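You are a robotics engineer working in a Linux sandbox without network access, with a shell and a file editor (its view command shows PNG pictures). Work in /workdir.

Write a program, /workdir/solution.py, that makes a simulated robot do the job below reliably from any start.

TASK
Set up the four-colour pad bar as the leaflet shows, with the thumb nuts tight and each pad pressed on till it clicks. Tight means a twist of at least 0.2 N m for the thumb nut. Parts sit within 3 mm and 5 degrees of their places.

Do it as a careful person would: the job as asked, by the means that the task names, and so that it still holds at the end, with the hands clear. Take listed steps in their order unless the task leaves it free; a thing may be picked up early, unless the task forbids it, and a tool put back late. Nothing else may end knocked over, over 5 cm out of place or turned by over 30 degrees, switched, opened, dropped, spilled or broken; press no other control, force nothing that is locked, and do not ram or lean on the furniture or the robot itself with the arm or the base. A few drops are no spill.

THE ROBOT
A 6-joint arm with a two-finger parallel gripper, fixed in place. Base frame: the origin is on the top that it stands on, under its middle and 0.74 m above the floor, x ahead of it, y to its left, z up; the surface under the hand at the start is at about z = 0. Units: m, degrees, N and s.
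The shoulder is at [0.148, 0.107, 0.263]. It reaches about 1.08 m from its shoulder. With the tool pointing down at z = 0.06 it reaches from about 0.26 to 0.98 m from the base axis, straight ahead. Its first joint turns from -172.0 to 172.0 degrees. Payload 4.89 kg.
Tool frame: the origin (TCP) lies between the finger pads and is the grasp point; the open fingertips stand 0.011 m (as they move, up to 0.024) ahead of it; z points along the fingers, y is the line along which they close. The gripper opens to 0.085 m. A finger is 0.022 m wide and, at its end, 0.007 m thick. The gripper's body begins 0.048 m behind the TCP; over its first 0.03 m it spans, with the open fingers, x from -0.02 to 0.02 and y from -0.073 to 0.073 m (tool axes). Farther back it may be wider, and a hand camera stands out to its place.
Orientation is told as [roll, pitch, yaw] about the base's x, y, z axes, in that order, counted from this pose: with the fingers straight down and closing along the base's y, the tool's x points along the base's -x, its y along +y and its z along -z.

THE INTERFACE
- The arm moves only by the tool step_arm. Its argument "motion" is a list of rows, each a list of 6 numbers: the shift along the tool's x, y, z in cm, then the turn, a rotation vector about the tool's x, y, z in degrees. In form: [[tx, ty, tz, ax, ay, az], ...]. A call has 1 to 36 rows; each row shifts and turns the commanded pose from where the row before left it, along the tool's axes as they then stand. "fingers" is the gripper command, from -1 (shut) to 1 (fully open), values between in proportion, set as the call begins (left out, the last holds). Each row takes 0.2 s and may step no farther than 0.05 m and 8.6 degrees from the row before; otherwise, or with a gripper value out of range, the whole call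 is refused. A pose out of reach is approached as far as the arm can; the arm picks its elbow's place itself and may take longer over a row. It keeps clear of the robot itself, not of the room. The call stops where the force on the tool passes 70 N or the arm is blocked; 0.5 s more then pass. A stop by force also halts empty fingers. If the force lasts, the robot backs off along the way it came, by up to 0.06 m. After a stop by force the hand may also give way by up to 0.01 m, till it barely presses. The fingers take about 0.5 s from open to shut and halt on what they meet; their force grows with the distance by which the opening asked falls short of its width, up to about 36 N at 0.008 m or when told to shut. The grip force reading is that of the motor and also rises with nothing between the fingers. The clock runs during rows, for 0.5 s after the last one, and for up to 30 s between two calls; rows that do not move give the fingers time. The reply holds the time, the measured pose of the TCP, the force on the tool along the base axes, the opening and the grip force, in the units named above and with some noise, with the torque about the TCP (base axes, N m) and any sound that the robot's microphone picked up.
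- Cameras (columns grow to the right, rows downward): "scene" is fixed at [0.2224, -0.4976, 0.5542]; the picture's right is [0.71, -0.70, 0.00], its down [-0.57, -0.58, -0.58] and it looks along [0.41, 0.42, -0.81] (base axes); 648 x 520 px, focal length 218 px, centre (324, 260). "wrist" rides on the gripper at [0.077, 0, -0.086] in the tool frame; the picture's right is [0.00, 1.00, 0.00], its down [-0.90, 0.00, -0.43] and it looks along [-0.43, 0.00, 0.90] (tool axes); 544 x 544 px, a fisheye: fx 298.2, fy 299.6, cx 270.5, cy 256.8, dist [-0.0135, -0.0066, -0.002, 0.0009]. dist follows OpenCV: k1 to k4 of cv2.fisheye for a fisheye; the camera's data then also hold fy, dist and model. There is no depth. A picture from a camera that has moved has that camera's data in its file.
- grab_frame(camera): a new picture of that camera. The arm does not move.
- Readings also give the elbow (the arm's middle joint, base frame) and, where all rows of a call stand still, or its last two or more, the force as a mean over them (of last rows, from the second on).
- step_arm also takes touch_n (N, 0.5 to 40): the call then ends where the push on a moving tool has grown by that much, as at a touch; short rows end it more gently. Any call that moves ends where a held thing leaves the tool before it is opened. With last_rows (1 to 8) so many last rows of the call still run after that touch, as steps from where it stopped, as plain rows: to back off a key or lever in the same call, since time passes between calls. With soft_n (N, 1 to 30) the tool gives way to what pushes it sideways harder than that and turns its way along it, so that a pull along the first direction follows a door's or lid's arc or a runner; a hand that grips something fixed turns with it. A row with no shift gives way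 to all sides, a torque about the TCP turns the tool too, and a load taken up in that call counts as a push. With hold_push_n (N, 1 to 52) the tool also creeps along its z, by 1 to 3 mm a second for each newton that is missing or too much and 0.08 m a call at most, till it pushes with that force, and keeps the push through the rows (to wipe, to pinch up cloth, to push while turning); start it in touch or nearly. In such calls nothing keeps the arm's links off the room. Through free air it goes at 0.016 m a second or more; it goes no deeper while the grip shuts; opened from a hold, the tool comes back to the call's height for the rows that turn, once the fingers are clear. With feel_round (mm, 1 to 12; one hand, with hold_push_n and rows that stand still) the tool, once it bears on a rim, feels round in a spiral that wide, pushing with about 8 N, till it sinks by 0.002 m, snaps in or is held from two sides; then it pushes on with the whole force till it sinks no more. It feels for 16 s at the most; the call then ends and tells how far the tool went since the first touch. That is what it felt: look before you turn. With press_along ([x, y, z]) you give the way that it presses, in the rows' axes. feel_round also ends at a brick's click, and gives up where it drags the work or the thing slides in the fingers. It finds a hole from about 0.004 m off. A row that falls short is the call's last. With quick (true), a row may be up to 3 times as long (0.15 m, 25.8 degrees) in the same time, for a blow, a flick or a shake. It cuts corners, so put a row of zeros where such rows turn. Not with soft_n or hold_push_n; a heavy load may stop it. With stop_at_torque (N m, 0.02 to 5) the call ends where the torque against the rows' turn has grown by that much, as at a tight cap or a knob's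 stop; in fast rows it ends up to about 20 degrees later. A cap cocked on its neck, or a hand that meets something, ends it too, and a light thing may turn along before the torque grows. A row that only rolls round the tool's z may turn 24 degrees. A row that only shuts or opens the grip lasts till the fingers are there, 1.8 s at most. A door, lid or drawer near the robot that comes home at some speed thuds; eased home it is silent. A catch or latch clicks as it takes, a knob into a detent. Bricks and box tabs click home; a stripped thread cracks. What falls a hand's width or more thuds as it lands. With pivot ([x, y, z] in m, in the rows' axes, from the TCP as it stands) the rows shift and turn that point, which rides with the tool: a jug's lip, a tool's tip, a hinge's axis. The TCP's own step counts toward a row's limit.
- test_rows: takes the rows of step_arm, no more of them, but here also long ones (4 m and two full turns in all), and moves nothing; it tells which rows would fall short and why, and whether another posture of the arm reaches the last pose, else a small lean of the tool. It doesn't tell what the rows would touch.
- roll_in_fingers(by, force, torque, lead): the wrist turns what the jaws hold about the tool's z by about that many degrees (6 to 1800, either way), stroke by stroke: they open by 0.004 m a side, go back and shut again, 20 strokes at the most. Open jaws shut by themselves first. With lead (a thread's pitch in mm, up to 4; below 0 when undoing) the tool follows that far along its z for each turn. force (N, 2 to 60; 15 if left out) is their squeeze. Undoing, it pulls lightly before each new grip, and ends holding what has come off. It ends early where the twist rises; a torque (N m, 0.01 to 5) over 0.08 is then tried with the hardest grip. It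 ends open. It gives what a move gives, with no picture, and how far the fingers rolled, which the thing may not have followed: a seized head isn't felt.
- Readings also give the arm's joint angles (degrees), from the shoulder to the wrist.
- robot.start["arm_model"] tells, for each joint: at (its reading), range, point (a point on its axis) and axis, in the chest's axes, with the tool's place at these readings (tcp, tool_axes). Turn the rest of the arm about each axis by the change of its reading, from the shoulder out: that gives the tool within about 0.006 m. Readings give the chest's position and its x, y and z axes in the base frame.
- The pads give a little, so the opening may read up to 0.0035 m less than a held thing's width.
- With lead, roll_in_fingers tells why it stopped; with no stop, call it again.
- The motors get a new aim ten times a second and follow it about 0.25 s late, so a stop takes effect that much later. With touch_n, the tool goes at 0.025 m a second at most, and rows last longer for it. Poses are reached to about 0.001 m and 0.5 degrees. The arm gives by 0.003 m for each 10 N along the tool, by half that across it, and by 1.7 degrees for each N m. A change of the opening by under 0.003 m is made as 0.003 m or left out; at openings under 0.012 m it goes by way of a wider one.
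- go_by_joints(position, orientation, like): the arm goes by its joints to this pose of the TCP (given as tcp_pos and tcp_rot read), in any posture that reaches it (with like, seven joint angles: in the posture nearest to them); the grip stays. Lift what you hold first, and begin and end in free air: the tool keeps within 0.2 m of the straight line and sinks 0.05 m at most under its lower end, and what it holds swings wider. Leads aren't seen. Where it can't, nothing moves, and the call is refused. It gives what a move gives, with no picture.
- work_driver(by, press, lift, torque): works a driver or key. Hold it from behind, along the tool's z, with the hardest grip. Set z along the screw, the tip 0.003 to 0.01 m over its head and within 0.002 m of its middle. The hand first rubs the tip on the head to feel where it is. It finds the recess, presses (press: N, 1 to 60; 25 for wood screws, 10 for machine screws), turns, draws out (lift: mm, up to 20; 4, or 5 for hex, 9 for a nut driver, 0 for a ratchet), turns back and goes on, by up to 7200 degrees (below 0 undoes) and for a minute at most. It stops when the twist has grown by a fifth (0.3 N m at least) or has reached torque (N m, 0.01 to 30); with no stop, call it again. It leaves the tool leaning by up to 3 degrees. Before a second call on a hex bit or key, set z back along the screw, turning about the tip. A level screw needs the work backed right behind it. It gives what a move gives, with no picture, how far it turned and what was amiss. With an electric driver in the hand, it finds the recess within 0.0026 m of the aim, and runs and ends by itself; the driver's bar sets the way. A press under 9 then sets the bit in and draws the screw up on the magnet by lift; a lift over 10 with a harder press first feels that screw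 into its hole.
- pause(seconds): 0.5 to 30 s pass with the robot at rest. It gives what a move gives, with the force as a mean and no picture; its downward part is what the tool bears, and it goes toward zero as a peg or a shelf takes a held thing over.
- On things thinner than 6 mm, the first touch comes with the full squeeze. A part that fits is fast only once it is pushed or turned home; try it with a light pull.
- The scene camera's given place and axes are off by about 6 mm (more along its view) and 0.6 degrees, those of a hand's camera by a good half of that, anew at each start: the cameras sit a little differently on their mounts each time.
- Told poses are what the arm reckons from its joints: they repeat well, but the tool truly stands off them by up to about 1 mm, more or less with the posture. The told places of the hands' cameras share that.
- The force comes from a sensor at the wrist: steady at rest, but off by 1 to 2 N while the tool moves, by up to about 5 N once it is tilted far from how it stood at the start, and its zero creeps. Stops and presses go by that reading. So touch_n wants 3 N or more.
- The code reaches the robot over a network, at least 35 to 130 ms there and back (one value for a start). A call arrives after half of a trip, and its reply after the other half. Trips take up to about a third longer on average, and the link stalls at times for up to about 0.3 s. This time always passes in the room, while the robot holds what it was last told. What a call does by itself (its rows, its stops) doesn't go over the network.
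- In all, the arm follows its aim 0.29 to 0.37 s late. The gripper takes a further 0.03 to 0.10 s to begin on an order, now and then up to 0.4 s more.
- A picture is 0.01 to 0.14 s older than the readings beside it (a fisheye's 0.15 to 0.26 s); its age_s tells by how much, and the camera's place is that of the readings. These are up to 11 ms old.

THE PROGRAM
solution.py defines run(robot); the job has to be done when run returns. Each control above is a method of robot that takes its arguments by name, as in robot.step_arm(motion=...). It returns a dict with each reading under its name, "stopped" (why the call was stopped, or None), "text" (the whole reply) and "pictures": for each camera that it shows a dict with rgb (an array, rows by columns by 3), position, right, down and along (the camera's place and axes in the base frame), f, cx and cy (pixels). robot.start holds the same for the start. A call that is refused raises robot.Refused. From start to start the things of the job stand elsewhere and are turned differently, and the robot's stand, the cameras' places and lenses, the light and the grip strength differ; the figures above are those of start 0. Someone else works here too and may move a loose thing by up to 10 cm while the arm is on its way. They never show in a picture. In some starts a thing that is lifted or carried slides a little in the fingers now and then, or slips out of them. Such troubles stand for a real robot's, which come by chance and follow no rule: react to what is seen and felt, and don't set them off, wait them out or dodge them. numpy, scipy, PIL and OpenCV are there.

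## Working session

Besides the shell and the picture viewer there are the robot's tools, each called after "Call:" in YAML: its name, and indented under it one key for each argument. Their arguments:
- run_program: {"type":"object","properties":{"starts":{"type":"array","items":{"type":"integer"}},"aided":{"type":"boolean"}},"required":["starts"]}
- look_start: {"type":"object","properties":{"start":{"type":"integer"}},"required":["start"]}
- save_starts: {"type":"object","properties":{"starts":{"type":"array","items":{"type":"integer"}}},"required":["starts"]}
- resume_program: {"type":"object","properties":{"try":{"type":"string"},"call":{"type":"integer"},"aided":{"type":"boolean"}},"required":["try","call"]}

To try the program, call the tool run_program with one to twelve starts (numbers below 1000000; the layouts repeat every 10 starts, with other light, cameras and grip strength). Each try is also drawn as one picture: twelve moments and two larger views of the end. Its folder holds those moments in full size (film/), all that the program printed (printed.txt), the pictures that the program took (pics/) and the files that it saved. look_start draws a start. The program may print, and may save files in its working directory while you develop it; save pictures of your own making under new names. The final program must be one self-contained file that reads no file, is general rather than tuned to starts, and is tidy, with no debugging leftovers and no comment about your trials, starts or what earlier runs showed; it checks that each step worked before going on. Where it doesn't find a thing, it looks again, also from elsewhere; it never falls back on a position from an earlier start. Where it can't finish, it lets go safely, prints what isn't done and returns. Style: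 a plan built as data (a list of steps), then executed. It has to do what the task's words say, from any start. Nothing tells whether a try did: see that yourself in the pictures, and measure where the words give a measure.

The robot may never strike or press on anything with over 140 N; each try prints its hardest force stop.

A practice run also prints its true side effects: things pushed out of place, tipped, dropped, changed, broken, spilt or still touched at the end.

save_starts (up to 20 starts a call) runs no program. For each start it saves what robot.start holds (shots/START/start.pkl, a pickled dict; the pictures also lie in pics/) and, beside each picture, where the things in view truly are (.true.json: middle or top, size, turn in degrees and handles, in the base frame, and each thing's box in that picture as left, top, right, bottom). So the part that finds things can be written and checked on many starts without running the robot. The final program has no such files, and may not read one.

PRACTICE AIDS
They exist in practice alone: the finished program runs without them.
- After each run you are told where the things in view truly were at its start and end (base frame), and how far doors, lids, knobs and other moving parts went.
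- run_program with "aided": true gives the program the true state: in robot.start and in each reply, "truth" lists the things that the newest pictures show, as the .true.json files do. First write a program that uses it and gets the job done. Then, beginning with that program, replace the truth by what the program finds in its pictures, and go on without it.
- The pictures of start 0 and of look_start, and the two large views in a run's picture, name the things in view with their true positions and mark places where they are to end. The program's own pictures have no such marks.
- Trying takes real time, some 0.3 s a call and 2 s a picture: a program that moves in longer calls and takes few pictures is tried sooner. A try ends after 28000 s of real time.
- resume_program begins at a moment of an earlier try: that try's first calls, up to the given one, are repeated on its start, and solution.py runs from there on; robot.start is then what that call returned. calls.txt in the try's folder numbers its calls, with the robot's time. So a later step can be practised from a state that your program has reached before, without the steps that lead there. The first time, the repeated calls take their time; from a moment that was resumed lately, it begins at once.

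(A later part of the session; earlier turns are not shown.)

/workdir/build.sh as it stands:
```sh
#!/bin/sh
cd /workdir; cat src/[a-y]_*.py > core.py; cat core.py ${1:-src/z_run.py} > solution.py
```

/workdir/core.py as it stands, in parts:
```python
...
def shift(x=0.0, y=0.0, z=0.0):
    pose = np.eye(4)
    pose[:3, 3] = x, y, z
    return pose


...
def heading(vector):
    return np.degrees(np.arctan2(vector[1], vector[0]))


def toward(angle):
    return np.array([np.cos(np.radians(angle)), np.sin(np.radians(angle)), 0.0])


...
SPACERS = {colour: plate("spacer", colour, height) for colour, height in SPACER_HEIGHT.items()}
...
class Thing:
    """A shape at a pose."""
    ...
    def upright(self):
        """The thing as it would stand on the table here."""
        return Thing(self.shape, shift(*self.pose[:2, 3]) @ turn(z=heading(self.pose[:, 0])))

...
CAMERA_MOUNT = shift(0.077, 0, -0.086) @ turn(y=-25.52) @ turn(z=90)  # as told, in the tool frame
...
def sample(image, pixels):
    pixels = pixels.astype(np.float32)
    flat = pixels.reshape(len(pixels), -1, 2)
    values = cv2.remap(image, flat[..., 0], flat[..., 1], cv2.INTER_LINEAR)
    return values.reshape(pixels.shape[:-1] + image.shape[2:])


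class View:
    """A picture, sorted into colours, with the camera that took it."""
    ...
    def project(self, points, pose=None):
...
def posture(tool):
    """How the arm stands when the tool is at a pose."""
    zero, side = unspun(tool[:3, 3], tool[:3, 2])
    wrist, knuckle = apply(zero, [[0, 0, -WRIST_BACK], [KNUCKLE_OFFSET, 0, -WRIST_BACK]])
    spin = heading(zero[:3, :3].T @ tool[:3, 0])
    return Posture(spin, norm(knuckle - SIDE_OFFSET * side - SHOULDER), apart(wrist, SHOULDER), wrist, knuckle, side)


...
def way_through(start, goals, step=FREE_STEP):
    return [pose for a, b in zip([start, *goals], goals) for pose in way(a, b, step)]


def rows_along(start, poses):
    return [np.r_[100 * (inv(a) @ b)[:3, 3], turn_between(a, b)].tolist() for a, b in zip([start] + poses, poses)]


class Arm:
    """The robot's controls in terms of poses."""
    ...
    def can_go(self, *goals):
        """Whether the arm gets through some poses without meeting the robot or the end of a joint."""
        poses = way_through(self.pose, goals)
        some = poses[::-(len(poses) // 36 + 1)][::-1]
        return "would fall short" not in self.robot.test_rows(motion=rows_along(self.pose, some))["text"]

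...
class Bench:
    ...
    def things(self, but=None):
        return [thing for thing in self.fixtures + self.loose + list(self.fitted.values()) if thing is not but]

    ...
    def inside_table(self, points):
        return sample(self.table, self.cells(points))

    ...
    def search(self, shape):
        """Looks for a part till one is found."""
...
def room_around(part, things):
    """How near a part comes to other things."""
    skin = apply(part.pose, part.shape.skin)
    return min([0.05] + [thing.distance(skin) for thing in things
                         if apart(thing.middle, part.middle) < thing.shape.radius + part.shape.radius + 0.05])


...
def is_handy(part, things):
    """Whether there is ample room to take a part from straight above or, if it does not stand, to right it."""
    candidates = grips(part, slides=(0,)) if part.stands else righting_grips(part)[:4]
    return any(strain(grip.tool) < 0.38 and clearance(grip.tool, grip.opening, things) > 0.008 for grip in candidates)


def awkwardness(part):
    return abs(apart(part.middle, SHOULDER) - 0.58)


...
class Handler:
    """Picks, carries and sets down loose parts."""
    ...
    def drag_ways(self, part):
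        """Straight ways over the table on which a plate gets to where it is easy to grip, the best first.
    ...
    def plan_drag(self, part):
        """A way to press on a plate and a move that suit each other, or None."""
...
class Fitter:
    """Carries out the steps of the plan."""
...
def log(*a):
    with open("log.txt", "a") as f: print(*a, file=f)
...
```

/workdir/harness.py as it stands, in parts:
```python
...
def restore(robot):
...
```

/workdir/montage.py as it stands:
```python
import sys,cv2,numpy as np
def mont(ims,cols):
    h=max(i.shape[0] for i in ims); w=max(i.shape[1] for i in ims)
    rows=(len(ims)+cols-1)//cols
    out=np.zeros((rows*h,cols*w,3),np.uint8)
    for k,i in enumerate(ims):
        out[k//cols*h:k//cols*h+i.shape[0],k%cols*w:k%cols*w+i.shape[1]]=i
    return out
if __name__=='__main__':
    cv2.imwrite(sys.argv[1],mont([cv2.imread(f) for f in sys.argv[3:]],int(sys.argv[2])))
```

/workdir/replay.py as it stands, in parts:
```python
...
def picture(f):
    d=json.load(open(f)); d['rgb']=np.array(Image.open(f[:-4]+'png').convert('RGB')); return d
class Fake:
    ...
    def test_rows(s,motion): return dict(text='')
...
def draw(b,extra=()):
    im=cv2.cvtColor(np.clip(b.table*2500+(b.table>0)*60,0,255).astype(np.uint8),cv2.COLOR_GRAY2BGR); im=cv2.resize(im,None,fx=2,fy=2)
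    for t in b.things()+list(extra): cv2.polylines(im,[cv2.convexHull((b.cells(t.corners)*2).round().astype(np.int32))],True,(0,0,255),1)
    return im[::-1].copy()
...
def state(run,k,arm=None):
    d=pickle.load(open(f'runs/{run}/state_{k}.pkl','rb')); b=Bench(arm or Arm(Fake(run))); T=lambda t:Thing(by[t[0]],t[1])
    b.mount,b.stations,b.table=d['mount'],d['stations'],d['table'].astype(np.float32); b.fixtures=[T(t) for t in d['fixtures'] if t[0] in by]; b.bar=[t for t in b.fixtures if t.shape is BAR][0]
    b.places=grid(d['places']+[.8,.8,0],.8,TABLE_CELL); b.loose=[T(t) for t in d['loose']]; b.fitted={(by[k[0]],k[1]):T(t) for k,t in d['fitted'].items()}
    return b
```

```bash
cd /workdir; cut -c1-220 runs/031_start53/log.txt | head -80; for r in runs/031*; do echo "== $r"; grep "SETBACK\|DRAG\|any way up\|gone\|SLID" $r/log.txt | cut -c1-150; done
```

```text
  . bar marks 0.67
  . agree [ 1.36  0.77 -0.  ] [ 0.1  -0.1   0.04]
  . mount [ 0.4   2.11 -0.73] [-0.46  0.03 -0.54] [0.98 0.97 0.94 0.91]
  . agree [-1.33 -0.17  1.7 ] [0.2  0.   0.19]
  . mount [ 0.55  1.13 -0.61] [-0.48  0.09 -0.51] [0.91 0.98 0.97 0.98 0.91 0.98 0.95 0.97 0.96]
  . green station [0.22 0.29]
  . red station [-0.12 -0.13]
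  . blue station [-0.18  0.03]
  . yellow station [ 0.03 -0.29]
  . ['green spacer', 'red spacer', 'blue spacer', 'yellow spacer', 'green pad', 'red pad', 'blue pad', 'yellow pad', 'nut', 'nut', 'nut', 'nut', 'holder', 'holder', 'holder', 'holder']
  . == green spacer green 96.8
  . gripped [ 0.45  0.18 -0.55] 0.996 0.995 0.042
  . in hand [ 0.   -0.01 -0.03] [-0.   0.3  0. ] 0.989 0.996 0.042
    t125 [0.2621, -0.3422, 0.0473] F [0.1 0.5 0.6] T [-0.05, 0.08, 0.0] gap 0.042 36.8 {'touch_n': 4} TOUCH
  . left -0.202 of 33.0 off [-0.17 -0.19] 0 [0.1 0.5 0.6]
  . in hand [ 0.    0.01 -0.02] [-0.    0.06  0.  ] 0.89 0.996 0.042
  . inspect [ 0.39  0.42 -0.38] 0.881 0.993
  . == red spacer red 128.8
  . RELOCATE nut [ 0.01 -0.39  0.01] lean 0.0 to 0.0 tilt 160.0 2.057
  . gripped [0.93 0.11 0.55] 1.0 0.995 0.026
    t191 [0.279, -0.546, 0.0297] F [0.2 0.3 0.9] T [-0.1, -0.03, 0.01] gap 0.0256 36.6 {'touch_n': 4} TOUCH
  . RELOCATE nut [ 0.2  -0.27  0.01] lean 0.0 to 0.0 tilt 180.0 1.184
  . gripped [ 0.43  0.15 -0.46] 0.942 0.957 0.026
    t221 [0.4983, -0.6207, 0.0259] F [-0.3  0.2  1.1] T [-0.03, 0.0, 0.0] gap 0.0256 36.1 {'touch_n': 4} TOUCH
  . RELOCATE blue spacer [ 0.14 -0.42  0.01] lean 0.0 to 0.0 tilt 180.0 0.573
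  . gripped [ 0.21  0.18 -0.65] 0.996 0.983 0.042
    t251 [0.1975, -0.4215, 0.0235] F [-0.8  0.5 -0.2] T [-0.08, -0.12, -0.01] gap 0.042 36.3 {'touch_n': 4} TOUCH
  . SETBACK there is no way to grip the red spacer
  . any way up red spacer [ -39.55 -258.38    9.78] 0.488 1.972
  . SETBACK there is no way to grip the red spacer
  . any way up red spacer [ -39.64 -258.14    9.67] 0.39 1.989
  . SETBACK there is no way to grip the red spacer
  . any way up red spacer [ -39.6  -258.04    9.67] 0.593 1.974
  . SETBACK there is no way to grip the red spacer
  . any way up red spacer [ -39.57 -258.32    9.88] 0.527 1.991
  . SETBACK there is no way to grip the red spacer
  . any way up red spacer [ -39.22 -259.19   11.3 ] 0.597 1.889
  . SETBACK there is no way to grip the red spacer
  . any way up red spacer [ -39.6  -258.1     9.61] 0.48 1.989
  . SETBACK there is no way to grip the red spacer
  . any way up red spacer [ -39.54 -258.29    9.91] 0.533 1.996
  . SETBACK there is no way to grip the red spacer
== runs/031_start50
  . DRAG holder [ 0.59 -0.75  0.  ] [-0.03  0.06  0.  ] tilt 165.0
  . DRAG holder [ 0.72 -0.79  0.  ] [-0.05  0.2   0.  ] tilt 145.0
  . SLID
== runs/031_start51
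  . DRAG holder [ 1.03 -0.23  0.  ] [-0.14  0.04  0.  ] tilt 155.0
  . SETBACK the holder does not lie as it was thought to
  . any way up holder [ 893.49 -191.22    4.46] 0.485 1.99
== runs/031_start52
== runs/031_start53
  . SETBACK there is no way to grip the red spacer
  . any way up red spacer [ -39.55 -258.38    9.78] 0.488 1.972
  . SETBACK there is no way to grip the red spacer
  . any way up red spacer [ -39.64 -258.14    9.67] 0.39 1.989
  . SETBACK there is no way to grip the red spacer
  . any way up red spacer [ -39.6  -258.04    9.67] 0.593 1.974
  . SETBACK there is no way to grip the red spacer
  . any way up red spacer [ -39.57 -258.32    9.88] 0.527 1.991
  . SETBACK there is no way to grip the red spacer
  . any way up red spacer [ -39.22 -259.19   11.3 ] 0.597 1.889
  . SETBACK there is no way to grip the red spacer
  . any way up red spacer [ -39.6  -258.1     9.61] 0.48 1.989
  . SETBACK there is no way to grip the red spacer
  . any way up red spacer [ -39.54 -258.29    9.91] 0.533 1.996
  . SETBACK there is no way to grip the red spacer
== runs/031_start54
  . SETBACK the holder does not lie as it was thought to
  . any way up holder [ 739.09 -346.89    4.99] 0.983 1.969
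  . DRAG holder [ 1.06 -0.2   0.  ] [-0.16  0.09  0.  ] tilt 145.0
== runs/031_start55
  . SLID
  . SLID
  . SLID
  . SLID
  . SLID
== runs/031_start56
  . SETBACK the fingers did not shut on the holder as they should
  . any way up holder [ 943.07 -282.01    4.53] 0.702 1.994
== runs/031_start57
  . SLID
  . SETBACK stopped in row 5: the held thing left the tool; the commanded pose is now the measured one
  . any way up blue spacer [ 403.51 -251.98    5.49] 0.174 1.987
  . SLID
  . SLID
  . SLID
  . SLID
  . SLID
  . SLID
  . SLID
  . SLID
  . SLID
  . SLID
  . SLID
  . SLID
  . SETBACK the green pad does not go on
  . SLID
  . SLID
  . SLID
  . SLID
  . SLID
  . SLID
  . SLID
  . SLID
  . SETBACK the green pad is not down on its seat
  . SETBACK the green pad is not down on its seat
  . SETBACK the green pad is not down on its seat
  . SETBACK the green pad is not down on its seat
== runs/031_start58
  . DRAG yellow spacer [ 0.67 -0.74  0.01] [-0.08  0.08  0.  ] tilt 165.0
== runs/031_start59
  . SETBACK stopped in row 9: the held thing left the tool; the commanded pose is now the measured one
  . any way up holder [ 765.78 -612.17    4.71] 0.19 1.974
  . SETBACK the holder does not lie as it was thought to
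  . any way up holder [ 741.76 -699.9     4.76] 0.096 1.978
  . SETBACK stopped in row 13: the held thing left the tool; the commanded pose is now the measured one
  . any way up nut [ 379.76 -381.09   11.88] 90.465 1.917
  . any way up nut [ 300.44 -329.04   11.92] 89.524 1.871
  . SETBACK the green pad does not lie as it was thought to
  . any way up green pad [ 539.99 -635.09   19.82] 96.149 1.9
  . SLID
  . SLID
```

View /workdir/runs/031_start53/film.png

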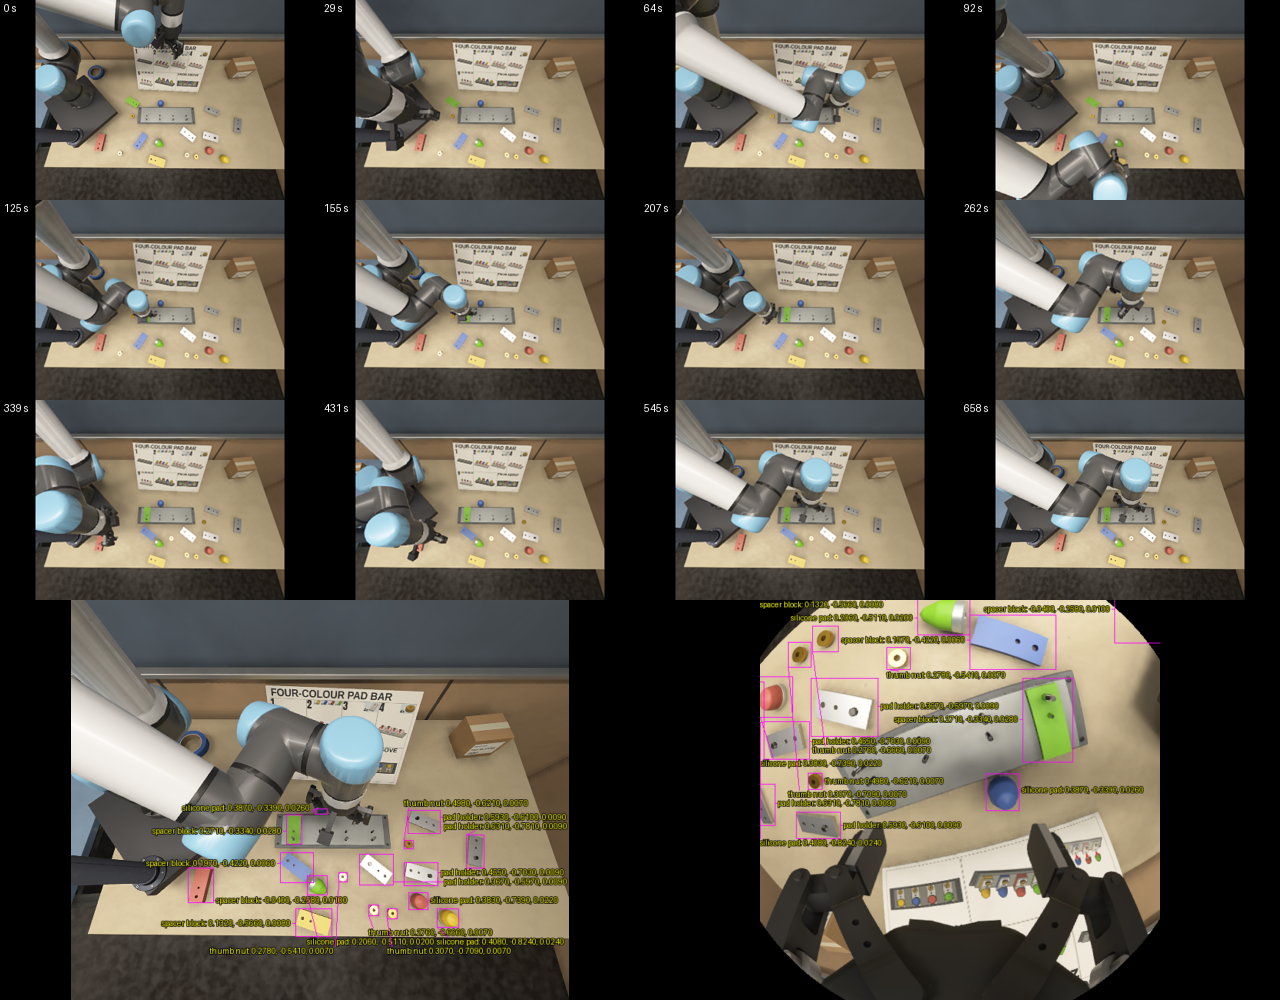

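```bash
cd /workdir; for r in runs/026_start3 runs/026_start13; do grep -A14 "== red spacer" $r/log.txt | cut -c1-220; echo; done; grep -c test_rows runs/031_start53/calls.txt; sed -n '95,175p' runs/031_start53/calls.txt | awk '{print $1,$2,$4}' | tr '\n' ';' | cut -c1-2500; cat harness.py; cat w9.py
```

```text
  . == red spacer red 128.4
  . DRAG red spacer [-0.04 -0.26  0.01] [ 0.18 -0.05  0.  ] tilt 125.0
    t154 [-0.0374, -0.2664, 0.039] F [-3.2 -0.8  1.1] T [0.11, -0.26, -0.28] gap 0.0 27.3 {'touch_n': 4} TOUCH
    t159 [0.1461, -0.3158, 0.039] F [-6.38  0.61  8.01] T [0.09, -0.27, -0.31] gap 0.0 27.5 {'hold_push_n': 8}
  . agree [-0.04  1.93  1.08] [ 0.08 -0.11 -0.01]
  . gripped [1.02 0.16 0.3 ] 0.985 0.999 0.042
    t180 [0.1436, -0.3067, 0.1109] F [-0.8 -0.3 -0.3] T [0.05, -0.12, -0.02] gap 0.03 0.1 {} stopped in row 5: the held thing left the tool; the commanded pose is now the measured one
  . agree [ 72.83 190.97  -0.25] [0.26 0.21 4.65]
  . SETBACK stopped in row 5: the held thing left the tool; the commanded pose is now the measured one
  . any way up red spacer [ 149.02 -309.34    9.6 ] 0.311 1.901
  . gripped [0.73 0.18 0.41] 0.989 0.997 0.042
    t251 [0.1493, -0.3091, 0.1084] F [-1.5  0.6 -0.2] T [-0.07, -0.22, -0.01] gap 0.03 0.0 {} stopped in row 5: the held thing left the tool; the commanded pose is now the measured one
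  . agree [ 70.39 185.15  -0.54] [-0.09  0.13 20.45]
  . SETBACK stopped in row 5: the held thing left the tool; the commanded pose is now the measured one
  . any way up red spacer [ 147.7  -309.79    9.81] 0.255 1.882

  . == red spacer red 124.0
  . DRAG red spacer [-0.04 -0.26  0.01] [ 0.18 -0.05  0.  ] tilt 125.0
    t144 [-0.0368, -0.266, 0.039] F [ 1.4 -0.4  0.2] T [0.11, 0.17, 0.07] gap 0.0 25.8 {'touch_n': 4} TOUCH
    t149 [0.1454, -0.3152, 0.0389] F [-0.89  0.4   6.92] T [0.12, 0.22, 0.15] gap 0.0 25.4 {'hold_push_n': 8}
  . agree [-0.24  2.83  2.06] [ 0.12 -0.08 -0.06]
  . gripped [-0.22  0.24  1.09] 1.0 0.994 0.042
  . in hand [0.   0.01 0.05] [-0.   -0.06  0.  ] 0.988 1.0 0.042
    t177 [0.3283, -0.3916, 0.0488] F [-0.21  1.46  4.15] T [-0.05, 0.08, -0.01] gap 0.042 31.8 {'touch_n': 4} TOUCH
  . left -0.287 of 45.0 off [-0.03 -0.42] 0 [-0.21  1.46  4.15]
  . in hand [-0.    0.   -0.08] [ 0.    0.07 -0.  ] 0.879 1.0 0.042
  . inspect [ 0.24  0.45 -0.14] 1.0 0.978
  . == blue spacer blue 180.4
  . gripped [0.26 0.26 0.24] 1.0 0.993 0.042
  . in hand [-0.    0.    0.04] [-0.   -0.03 -0.  ] 0.996 1.0 0.042
    t202 [0.3867, -0.4486, 0.0483] F [ 0.1 -0.2  1.6] T [-0.01, 0.01, 0.0] gap 0.042 32.0 {'touch_n': 4} TOUCH

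539
95 133.9 test_rows;96 134.1 test_rows;97 134.3 test_rows;98 134.5 test_rows;99 134.7 test_rows;100 134.9 test_rows;101 135.2 test_rows;102 135.3 test_rows;103 135.5 test_rows;104 135.7 test_rows;105 135.9 test_rows;106 136.1 test_rows;107 136.4 test_rows;108 136.6 test_rows;109 136.8 test_rows;110 137.0 test_rows;111 137.3 test_rows;112 137.5 test_rows;113 137.8 test_rows;114 138.0 test_rows;115 138.3 test_rows;116 138.5 test_rows;117 138.8 test_rows;118 139.0 test_rows;119 139.3 test_rows;120 139.6 test_rows;121 139.8 test_rows;122 140.0 test_rows;123 140.3 test_rows;124 140.6 test_rows;125 140.8 test_rows;126 141.1 test_rows;127 141.4 test_rows;128 141.6 test_rows;129 141.9 test_rows;130 142.2 test_rows;131 142.5 test_rows;132 142.8 test_rows;133 143.0 test_rows;134 143.3 test_rows;135 143.7 test_rows;136 143.8 test_rows;137 144.1 test_rows;138 144.3 test_rows;139 144.5 test_rows;140 144.6 test_rows;141 144.9 test_rows;142 145.1 test_rows;143 145.3 test_rows;144 145.5 test_rows;145 145.8 test_rows;146 146.0 test_rows;147 146.2 test_rows;148 146.4 test_rows;149 146.7 test_rows;150 146.9 test_rows;151 147.2 test_rows;152 147.3 test_rows;153 147.6 test_rows;154 147.8 test_rows;155 148.1 test_rows;156 148.2 test_rows;157 148.5 test_rows;158 148.7 test_rows;159 148.9 test_rows;160 149.1 test_rows;161 149.4 test_rows;162 149.6 test_rows;163 149.8 test_rows;164 149.9 test_rows;165 150.1 test_rows;166 150.3 test_rows;167 150.6 test_rows;168 150.8 test_rows;169 151.1 test_rows;170 151.2 test_rows;171 151.6 test_rows;172 151.7 test_rows;173 151.9 test_rows;174 152.1 test_rows;175 152.4 test_rows;
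"""python harness.py RUN K body.py : solution.py that restores state K of RUN; prints the call to resume from"""
import sys,pickle,base64,zlib,subprocess,numpy as np
run,k,body=sys.argv[1:4]
d=pickle.load(open(f'runs/{run}/state_{k}.pkl','rb'))
blob=base64.b64encode(zlib.compress(pickle.dumps(d))).decode()
open('x2.py','w').write(f'''
def restore(robot):
    import base64, zlib
    d = pickle.loads(zlib.decompress(base64.b64decode("{blob}")))
    by = {{s.name: s for s in [*KIT, BAR, STUDS, LEAFLET, PEDESTAL, WALL]}}
    T = lambda t: Thing(by[t[0]], t[1])
    arm = Arm(robot); b = Bench(arm)
    b.mount, b.stations, b.table = d["mount"], d["stations"], d["table"].astype(np.float32)
    b.fixtures = [T(t) for t in d["fixtures"]]; b.bar = [t for t in b.fixtures if t.shape is BAR][0]
    b.places = grid(d["places"] + [.8, .8, 0], .8, TABLE_CELL); b.loose = [T(t) for t in d["loose"]]
    b.fitted = {{(by[k[0]], k[1]): T(t) for k, t in d["fitted"].items()}}
    return arm, b
FIRST = {k}
'''+open('src/z_run.py').read()+open(body).read())
subprocess.run(['./build.sh','x2.py'])
calls=[l.split() for l in open(f'runs/{run}/calls.txt')]
print('t',d['t'],'call',[c for c in calls if c[3]=='step_arm' and float(c[1])<=d['t']+0.06][-1])
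from w8 import *
import core, sys
core.log=lambda *a:None
exec(open('src/z_run.py').read())
def scatter(b,rng):
    b.loose=[]
    for shape,n in KIT.items():
        for _ in range(n):
            while True:
                lo,hi={'spacer':(-.40,0),'holder':(0,.48)}.get(shape.kind,(-.34,.38))
                p=apply(b.bar.pose,[rng.uniform(lo,hi),rng.uniform(-.27,.19),0]); p[2]=0
                pose=lying(shape,p,rng.uniform(0,360)) if shape is PADS['green'] else shift(*p)@turn(z=rng.uniform(0,360))
                t=Thing(shape,pose)
                if not .17<apart(p,SHOULDER)<1.03 or b.inside_table(p).item()<.04: continue
                if room_around(t,b.loose)<.016 or room_around(t,[b.bar])<.002 or room_around(t,[f for f in b.fixtures if f.shape in(LEAFLET,PEDESTAL)])<.01: continue
                if b.bar.distance([p+.003*UP])<0.01 or any(o.distance([p+.003*UP])<0 for o in b.loose): continue
                b.loose.append(t); break
class Mock(Handler):
    events=None
    def pick(s,part,grip):
        s.width,s.footings=grip.width,inv(part.pose)@[grip.frame,shift(*part.middle[:2])]
        s.bench.loose.remove(part); s.load=Thing(part.shape,inv(grip.tool)@part.pose); s.arm.pose=raised(grip.tool,.02); s.arm.gap=grip.width
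        s.last=(part.shape.name,180-round(lean(grip.tool)),round(lean(part.pose)))
    def set_down(s,shun=()):
        tool=next(s.restings(shun),None)
        if tool is None: raise Setback('no room')
        part=at_rest(Thing(s.load.shape,tool@s.load.pose)); s.bench.loose.append(part); s.load=None; s.arm.pose=raised(tool,.07); s.events.append(('R',*s.last,round(lean(part.pose))))
    def drag(s,part):
        plan=s.plan_drag(part)
        if plan: part.pose=shift(*plan[1])@part.pose; s.arm.pose=raised(shift(*plan[1])@plan[0].tool,.05); s.events.append(('D',part.shape.name))
        return bool(plan)
def ok(tool):
    st=posture(tool); return abs(st.spin)<172 and st.stretch<.815 and st.radius>.2
def trial(seed,show=False):
    rng=np.random.default_rng(seed); b=state(RUNS[seed%10],0); b.fixtures.append(Thing(WALL,b.bar.pose)); scatter(b,rng); a=b.arm
    a.can_go=lambda *g: all(map(ok,way_through(a.pose,g))); a.pose=pointing_down(b.bar.middle+.2*UP,0); a.gap=.085
    f=Fitter(a,b); h=f.handler=Mock(a,b); h.events=[]; t0=time.process_time()
    def doubt(p): b.culprit=p
    b.doubt=doubt
    for n,step in enumerate(PLAN):
        seat=f.seat(step)
        for attempt in range(2):
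            try:
                h.obtain(step.shape,lambda part,grip: not step.shape.is_plate or in_reach(seat@inv(part.pose)@grip.tool))
                if not step.shape.is_plate: seat=seat@turn(z=heading(f.over(step,0)[:,0])-heading((seat@inv(h.load.pose))[:,0]))
                goal=raised(seat@inv(h.load.pose),step.entry+.025)
                if not b.route(goal,h.load): raise Setback('no route')
                a.pose=goal; h.load=None; b.fitted[step.shape,step.colour]=Thing(step.shape,seat); break
            except Setback as e:
                err=e; h.events.append(('S',str(e)))
                if h.load: h.set_down()
                a.pose=pointing_down(b.bar.middle+.2*UP,0); a.gap=.085
        else:
            ps=[p for p in b.loose if p.shape is step.shape]
            print(seed,'FAIL',n,err,[(apply(inv(b.bar.pose),p.middle)[:2].round(3).tolist(),round(apart(p.middle,SHOULDER),2),round(lean(p.pose))) for p in ps],h.events[-4:],flush=True)
            im=draw(b); cv2.imwrite(f'v/syn_{seed}.png',im); return b,h,step
    print(seed,'ok',len(h.events),[e for e in h.events if e[0]=='S'],round(time.process_time()-t0),flush=True)
if __name__=='__main__':
    for s in eval(sys.argv[1]): trial(s)
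```

```bash
cd /workdir; cat > b5.py <<'EOF'

def run(robot):
    arm, bench = restore(robot)
    fitter = Fitter(arm, bench); h = fitter.handler
    part = [p for p in bench.loose if p.shape is SPACERS["red"]][0]
    log(robot.start["text"])
    def can_go(self, *goals):
        poses = way_through(self.pose, goals)
        some = poses[::-(len(poses) // 36 + 1)][::-1]
        text = self.robot.test_rows(motion=rows_along(self.pose, some))["text"]
        m = re.search(r"row (\d+)", text)
        k = min(int(m[1]) - 1, len(some) - 1) if m else -1
        st = posture(some[k]); fin = posture(some[-1])
        log("goal", goals[-1][:3, 3] * 1000, "z", goals[-1][:3, 2], "spin", round(fin.spin), "rad", round(fin.radius, 3), "| n", len(some), "at", some[k][:3, 3] * 1000, some[k][:3, 2], round(st.spin), round(st.radius, 3), text.replace("\n", " / ")[:420])
        return "would fall short" not in text
    Arm.can_go = can_go
    log("moves", h.drag_ways(part))
    log(h.plan_drag(part))
EOF
python harness.py 031_start53 1 b5.py
```

```text
t 128.8 call ['78', '128.8', 's', 'step_arm']
```

Call:
resume_program:
  try: "031_start53"
  call: 78

```text
start 53: the program ran to its end; ended at 129 s after 0 calls; force stops 0; side effects: none; picture: runs/032_start53/film.png
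truly, at the start (base frame, m): spacer block middle [0.259, -0.196, 0.004], turned 14.0 degrees; pad holder middle [0.455, -0.703, 0.009], turned -151.0 degrees; spacer block middle [-0.04, -0.258, 0.01], turned -50.0 degrees; pad holder middle [0.631, -0.781, 0.009], turned 119.0 degrees; spacer block middle [0.136, -0.421, 0.006], turned -79.0 degrees; pad holder middle [0.593, -0.61, 0.009], turned 21.0 degrees; spacer block middle [0.132, -0.566, 0.008], turned -151.0 degrees; pad holder middle [0.367, -0.597, 0.009], turned 6.0 degrees; thumb nut middle [0.196, -0.271, 0.007], turned -72.0 degrees; silicone pad middle [0.206, -0.511, 0.02], turned -76.0 degrees; thumb nut middle [0.276, -0.666, 0.007], turned -6.0 degrees; silicone pad middle [0.383, -0.739, 0.022], turned 150.0 degrees; thumb nut middle [0.307, -0.709, 0.007], turned -4.0 degrees; silicone pad middle [0.387, -0.339, 0.026], turned -167.0 degrees; thumb nut middle [0.006, -0.388, 0.007], turned 117.0 degrees; silicone pad middle [0.408, -0.824, 0.024], turned 26.0 degrees
truly, at the end (base frame, m): spacer block middle [0.271, -0.334, 0.028], turned -45.0 degrees; pad holder middle [0.455, -0.703, 0.009], turned -151.0 degrees; spacer block middle [-0.04, -0.258, 0.01], turned -50.0 degrees; pad holder middle [0.631, -0.781, 0.009], turned 119.0 degrees; spacer block middle [0.136, -0.421, 0.006], turned -79.0 degrees; pad holder middle [0.593, -0.61, 0.009], turned 21.0 degrees; spacer block middle [0.132, -0.566, 0.008], turned -151.0 degrees; pad holder middle [0.367, -0.597, 0.009], turned 6.0 degrees; thumb nut middle [0.196, -0.271, 0.007], turned -72.0 degrees; silicone pad middle [0.206, -0.511, 0.02], turned -76.0 degrees; thumb nut middle [0.276, -0.666, 0.007], turned -6.0 degrees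; silicone pad middle [0.383, -0.739, 0.022], turned 150.0 degrees; thumb nut middle [0.307, -0.709, 0.007], turned -4.0 degrees; silicone pad middle [0.387, -0.339, 0.026], turned -167.0 degrees; thumb nut middle [0.006, -0.388, 0.007], turned 117.0 degrees; silicone pad middle [0.408, -0.824, 0.024], turned 26.0 degrees
```

```bash
cd /workdir; cut -c1-600 runs/032_start53/log.txt | head -60; wc -l runs/032_start53/log.txt
```

```text
t: 128.8
tcp_pos: [0.262, -0.3419, 0.0891]
tcp_rot: [-0.1, -0.1, -135.0]
wrist_force: [-0.4, 0.1, -0.2]
mean force: [-0.54, 0.09, 0.05]
torque: [-0.03, -0.07, -0.01]
finger_gap: 0.058
grasp_force: 0.1
joint angles: [-79.0, 12.5, 0.0, 139.8, 152.2, 90.2, 55.9]
elbow: [0.0839, -0.0889, 0.6779]
joints allow a turn about the tool's z of: [120.0, -230.0]
chest position: [-0.0001, -0.0002, 0.2631]
chest axes: [[1.0, 0.0, 0.0], [0.0, 1.0, 0.0], [0.0, 0.0, 1.0]]
moves []
None
15 runs/032_start53/log.txt
```

```bash
cd /workdir; ./build.sh; cat > w15.py <<'EOF'
from replay import *
import core
from montage import mont
ims=[]
for run in ('031_start53','026_start13'):
    b=state(run,1); h=Handler(b.arm,b)
    part=[p for p in b.loose if p.shape is SPACERS['red']][0]; things=b.things(part)
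    room, inside = room_around(part, things), min(b.inside_table(part.middle) - 0.005, 0.06)
    print(run,part.middle,heading(part.pose[:,0]),room,inside,b.inside_table(part.middle))
    for angle in range(-120,45,15):
        for length in np.arange(0.01,0.32,0.01):
            moved=Thing(part.shape,shift(*toward(angle)*length)@part.pose)
            if room_around(moved,things)<min(room-.0003,.008): print(angle,round(length,2),'room',min(things,key=lambda t:room_around(moved,[t])).shape.name); break
            if b.inside_table(moved.middle)<inside: print(angle,round(length,2),'table',b.inside_table(moved.middle)); break
            if awkwardness(moved)<.27 and is_handy(moved.upright(),things): print(angle,round(length,2),'OK'); break
    ims.append(draw(b))
cv2.imwrite('v/a.png',mont(ims,2))
EOF
python w15.py
```

```text
031_start53 [-0.04 -0.26  0.01] -139.71217526343128 0.0021961256355401138 [0.04] [0.05]
-120 0.02 table [0.04]
-105 0.01 table [0.04]
-90 0.01 table [0.04]
-75 0.01 table [0.04]
-60 0.01 table [0.04]
-45 0.01 table [0.04]
-30 0.01 table [0.04]
-15 0.01 table [0.04]
0 0.02 table [0.04]
15 0.01 room pedestal
30 0.01 room pedestal
026_start13 [-0.04 -0.26  0.01] -139.7136714537898 0.0014471145876678304 [0.06] [0.06]
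-120 0.04 OK
-105 0.04 OK
-90 0.04 OK
-75 0.05 OK
-60 0.06 OK
-45 0.08 OK
-30 0.12 OK
-15 0.19 OK
0 0.2 room nut
15 0.01 room pedestal
30 0.01 room pedestal
```

View /workdir/v/a.png

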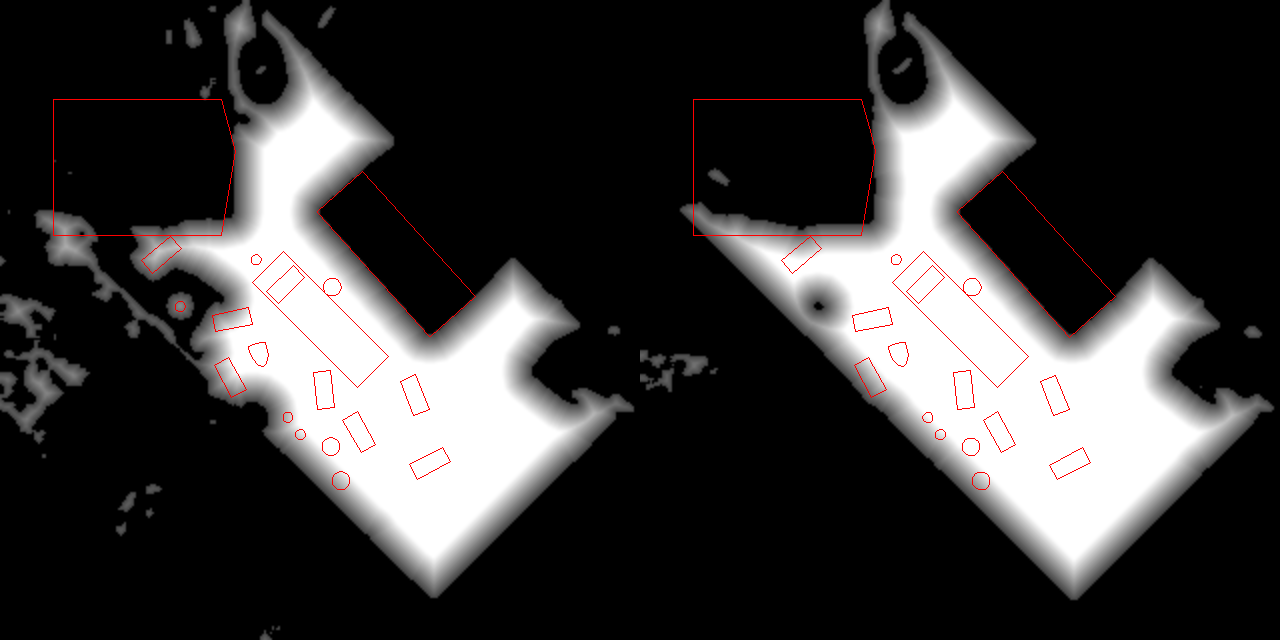

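```bash
cd /workdir; cat > w16.py <<'EOF'
from replay import *
import core,sys
from montage import mont
run=sys.argv[1]
b=state(run,0)
fs=[f for f in sorted(glob.glob(f'runs/{run}/pics/*_wrist.json')) if 'true' not in f][2:8]
views=[View(picture(f),b.mount) for f in fs]
ims=[]
sel=[views[i] for i in (0,1,4,5)]
for v in sel: ims.append(v.rgb.astype(np.uint8)[:,:,::-1].copy())
for v in sel:
    im=np.zeros(v.rgb.shape,np.uint8)
    for n,c in dict(table=(90,130,150),steel=(200,200,200),green=(0,255,0),red=(0,0,255),blue=(255,0,0),brass=(0,140,255),yellow=(0,255,255)).items(): im[v.colours[n]>0]=c
    im[v.open==0]//=3
    ims.append(im)
    p=v.project(np.array([[0.0,-0.33,0]])); print(p,sample(v.rgb,p),sample(v.open,p), v.rgb[::3,::3][v.colours['table'][::3,::3]>0].mean(0))
cv2.imwrite('v/a.png',cv2.resize(mont(ims,4),None,fx=.75,fy=.75,interpolation=cv2.INTER_AREA))
EOF
python w16.py 031_start53
```

```text
[[219.65 248.38]] [[255.   254.79 220.41]] [1] [191.31 175.67 143.73]
[[ 93.67 258.02]] [[253.01 238.68 204.01]] [1] [198.15 180.61 146.92]
[[469.13 110.79]] [[254.9  254.9  224.36]] [1] [197.19 179.89 146.44]
[[325.9  100.94]] [[255.   250.16 218.31]] [1] [191.59 175.28 143.78]
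```

View /workdir/v/a.png

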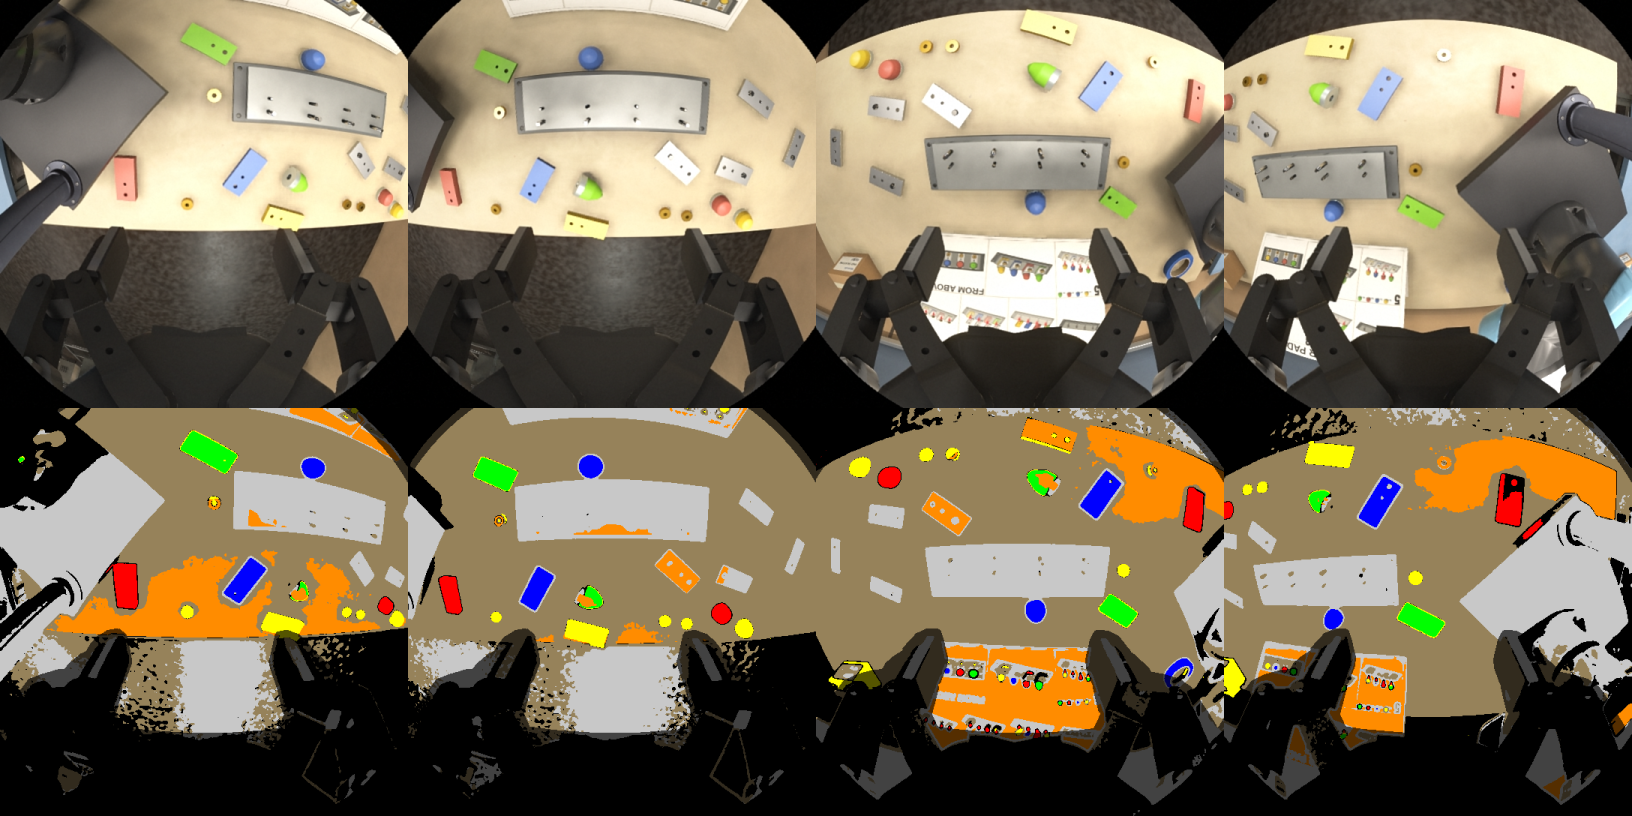

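```bash
cd /workdir; export OMP_NUM_THREADS=1 OPENBLAS_NUM_THREADS=1; cp core.py core_old.py; cat > w17.py <<'EOF'
from replay import *
import core,sys
# share of washed pixels and blue range in overview and close pictures
for run in sorted(glob.glob('runs/02[67]_*')+glob.glob('runs/03[01]_*')):
    fs=[f for f in sorted(glob.glob(f'{run}/pics/*_wrist.json')) if 'true' not in f]
    out=[]
    for f in fs[2:8]+fs[8:16:3]:
        v=View(picture(f),CAMERA_MOUNT); im=cv2.GaussianBlur(v.rgb,(0,0),.9)
        w=(im[...,0]>250)&(im[...,2]>190)&(im[...,2]<242)&(v.open>0)&(v.colours['yellow']==0)
        out.append(100*w.mean())
    print(run[5:],np.round(out,1))
EOF
python w17.py
```

```text
026_start13 [0.4 0.  1.2 0.  0.  0.  0.7 0.7 0. ]
026_start21 [0.  0.  0.1 0.1 0.  0.  0.  0.1 0. ]
026_start24 [0.  0.  0.2 0.7 0.1 0.  0.1 0.  0. ]
026_start3 [0. 0. 0. 0. 0. 0. 0. 0. 0.]
026_start8 [0. 0. 0. 0. 0. 0. 0. 0. 0.]
026_start9 [0. 0. 0. 0. 0. 0. 0. 0. 0.]
027_start22 [0.  0.1 0.  0.4 0.1 0.  0.  0.  0. ]
027_start25 [0. 0. 0. 0. 0. 0. 0. 0. 0.]
027_start26 [0.7 2.3 1.  0.2 2.2 7.6 0.  0.1 0. ]
027_start27 [ 0.   1.5  0.2  0.1  5.9 12.1  1.7  0.2  0.2]
027_start31 [0. 0. 0. 0. 0. 0. 0. 0. 0.]
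027_start34 [0. 0. 0. 0. 0. 0. 0. 0. 0.]
027_start39 [0.  0.  0.  0.  0.  0.  0.  0.  0.1]
030_start30 [0. 0. 0. 0. 0. 0. 0. 0. 0.]
030_start33 [0.  0.  0.  0.  0.  0.  0.  0.2 0. ]
030_start38 [0. 0. 0. 0. 0. 0. 0. 0. 0.]
030_start40 [0. 0. 0. 0. 0. 0. 0. 0. 0.]
030_start42 [0. 0. 0. 0. 0. 0. 0. 0. 0.]
030_start45 [0. 0. 0. 0. 0. 0. 0. 0. 0.]
030_start47 [0. 0. 0. 0. 0. 0. 0. 0. 0.]
030_start49 [0. 0. 0. 0. 0. 0. 0. 0. 0.]
031_start50 [0. 0. 0. 0. 0. 0. 0. 0. 0.]
031_start51 [0. 0. 0. 0. 0. 0. 0. 0. 0.]
031_start52 [0.4 0.  0.9 0.1 0.  0.  0.  0.  0. ]
031_start53 [11.6  6.8  0.   8.   9.5  9.5  4.5  9.5  6. ]
031_start54 [0. 0. 0. 0. 0. 0. 0. 0. 0.]
031_start55 [0. 0. 0. 0. 0. 0. 0. 0. 0.]
031_start56 [0.  0.  0.  0.  0.1 0.  0.  0.2 0. ]
031_start57 [0. 0. 0. 0. 0. 0. 0. 0. 0.]
031_start58 [0. 0. 0. 0. 0. 0. 0. 0. 0.]
031_start59 [0. 0. 0. 0. 0. 0. 0. 0. 0.]
```

```bash
cd /workdir; export OMP_NUM_THREADS=1 OPENBLAS_NUM_THREADS=1; cat > w18.py <<'EOF'
from replay import *
import core,sys
rows=[]
for run in sorted(glob.glob('runs/0[12]*_*')+glob.glob('runs/03[01]_*')):
    fs=[f for f in sorted(glob.glob(f'{run}/pics/*_wrist.json')) if 'true' not in f]
    if len(fs)<16 or not fs[0].endswith('000_wrist.json'): continue
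    s=int(run.split('start')[1])
    if s in [r[0] for r in rows]: continue
    med=[];top=[]
    for f in fs[2:8]:
        v=View(picture(f),CAMERA_MOUNT); im=cv2.GaussianBlur(v.rgb,(0,0),2)
        m=((v.colours['table']>0)|(im[...,0]>250)&(im[...,2]>190)&(im[...,2]<240))&(v.open>0)&(im[...,1]>110)
        m=cv2.erode(m.astype(np.uint8),np.ones((9,9)))>0
        if m.sum()>100: med.append(np.median(im[m],0)); top.append(np.percentile(im[m][:,2],98))
    rows.append((s,np.mean(med,0).round(),np.max(top).round()))
for r in sorted(rows,key=lambda r:r[2]): print(*r,end=' | ')
EOF
python w18.py
```

```text
0 [139. 130. 105.] 129.0 | 3 [145. 133. 105.] 132.0 | 9 [136. 129. 106.] 138.0 | 8 [152. 141. 116.] 148.0 | 38 [169. 156. 122.] 152.0 | 31 [151. 145. 123.] 154.0 | 52 [161. 151. 118.] 154.0 | 39 [163. 151. 122.] 156.0 | 59 [158. 149. 121.] 160.0 | 30 [164. 151. 120.] 163.0 | 54 [145. 146. 124.] 164.0 | 22 [160. 149. 124.] 166.0 | 50 [168. 154. 125.] 166.0 | 4 [169. 156. 126.] 167.0 | 33 [176. 157. 122.] 167.0 | 58 [173. 158. 129.] 168.0 | 49 [175. 163. 131.] 170.0 | 47 [180. 164. 134.] 172.0 | 34 [167. 163. 134.] 173.0 | 5 [168. 158. 129.] 175.0 | 24 [188. 165. 129.] 179.0 | 51 [180. 164. 137.] 181.0 | 56 [183. 171. 134.] 181.0 | 55 [182. 171. 136.] 182.0 | 57 [177. 165. 138.] 185.0 | 21 [199. 183. 140.] 186.0 | 2 [183. 170. 139.] 188.0 | 1 [180. 172. 142.] 188.0 | 7 [206. 185. 149.] 188.0 | 42 [180. 170. 144.] 194.0 | 45 [181. 173. 151.] 199.0 | 40 [185. 174. 144.] 200.0 | 26 [213. 182. 139.] 202.0 | 13 [186. 172. 151.] 212.0 | 25 [194. 185. 160.] 214.0 | 6 [217. 197. 163.] 219.0 | 53 [225. 205. 166.] 224.0 | 27 [215. 198. 155.] 229.0 | 
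```

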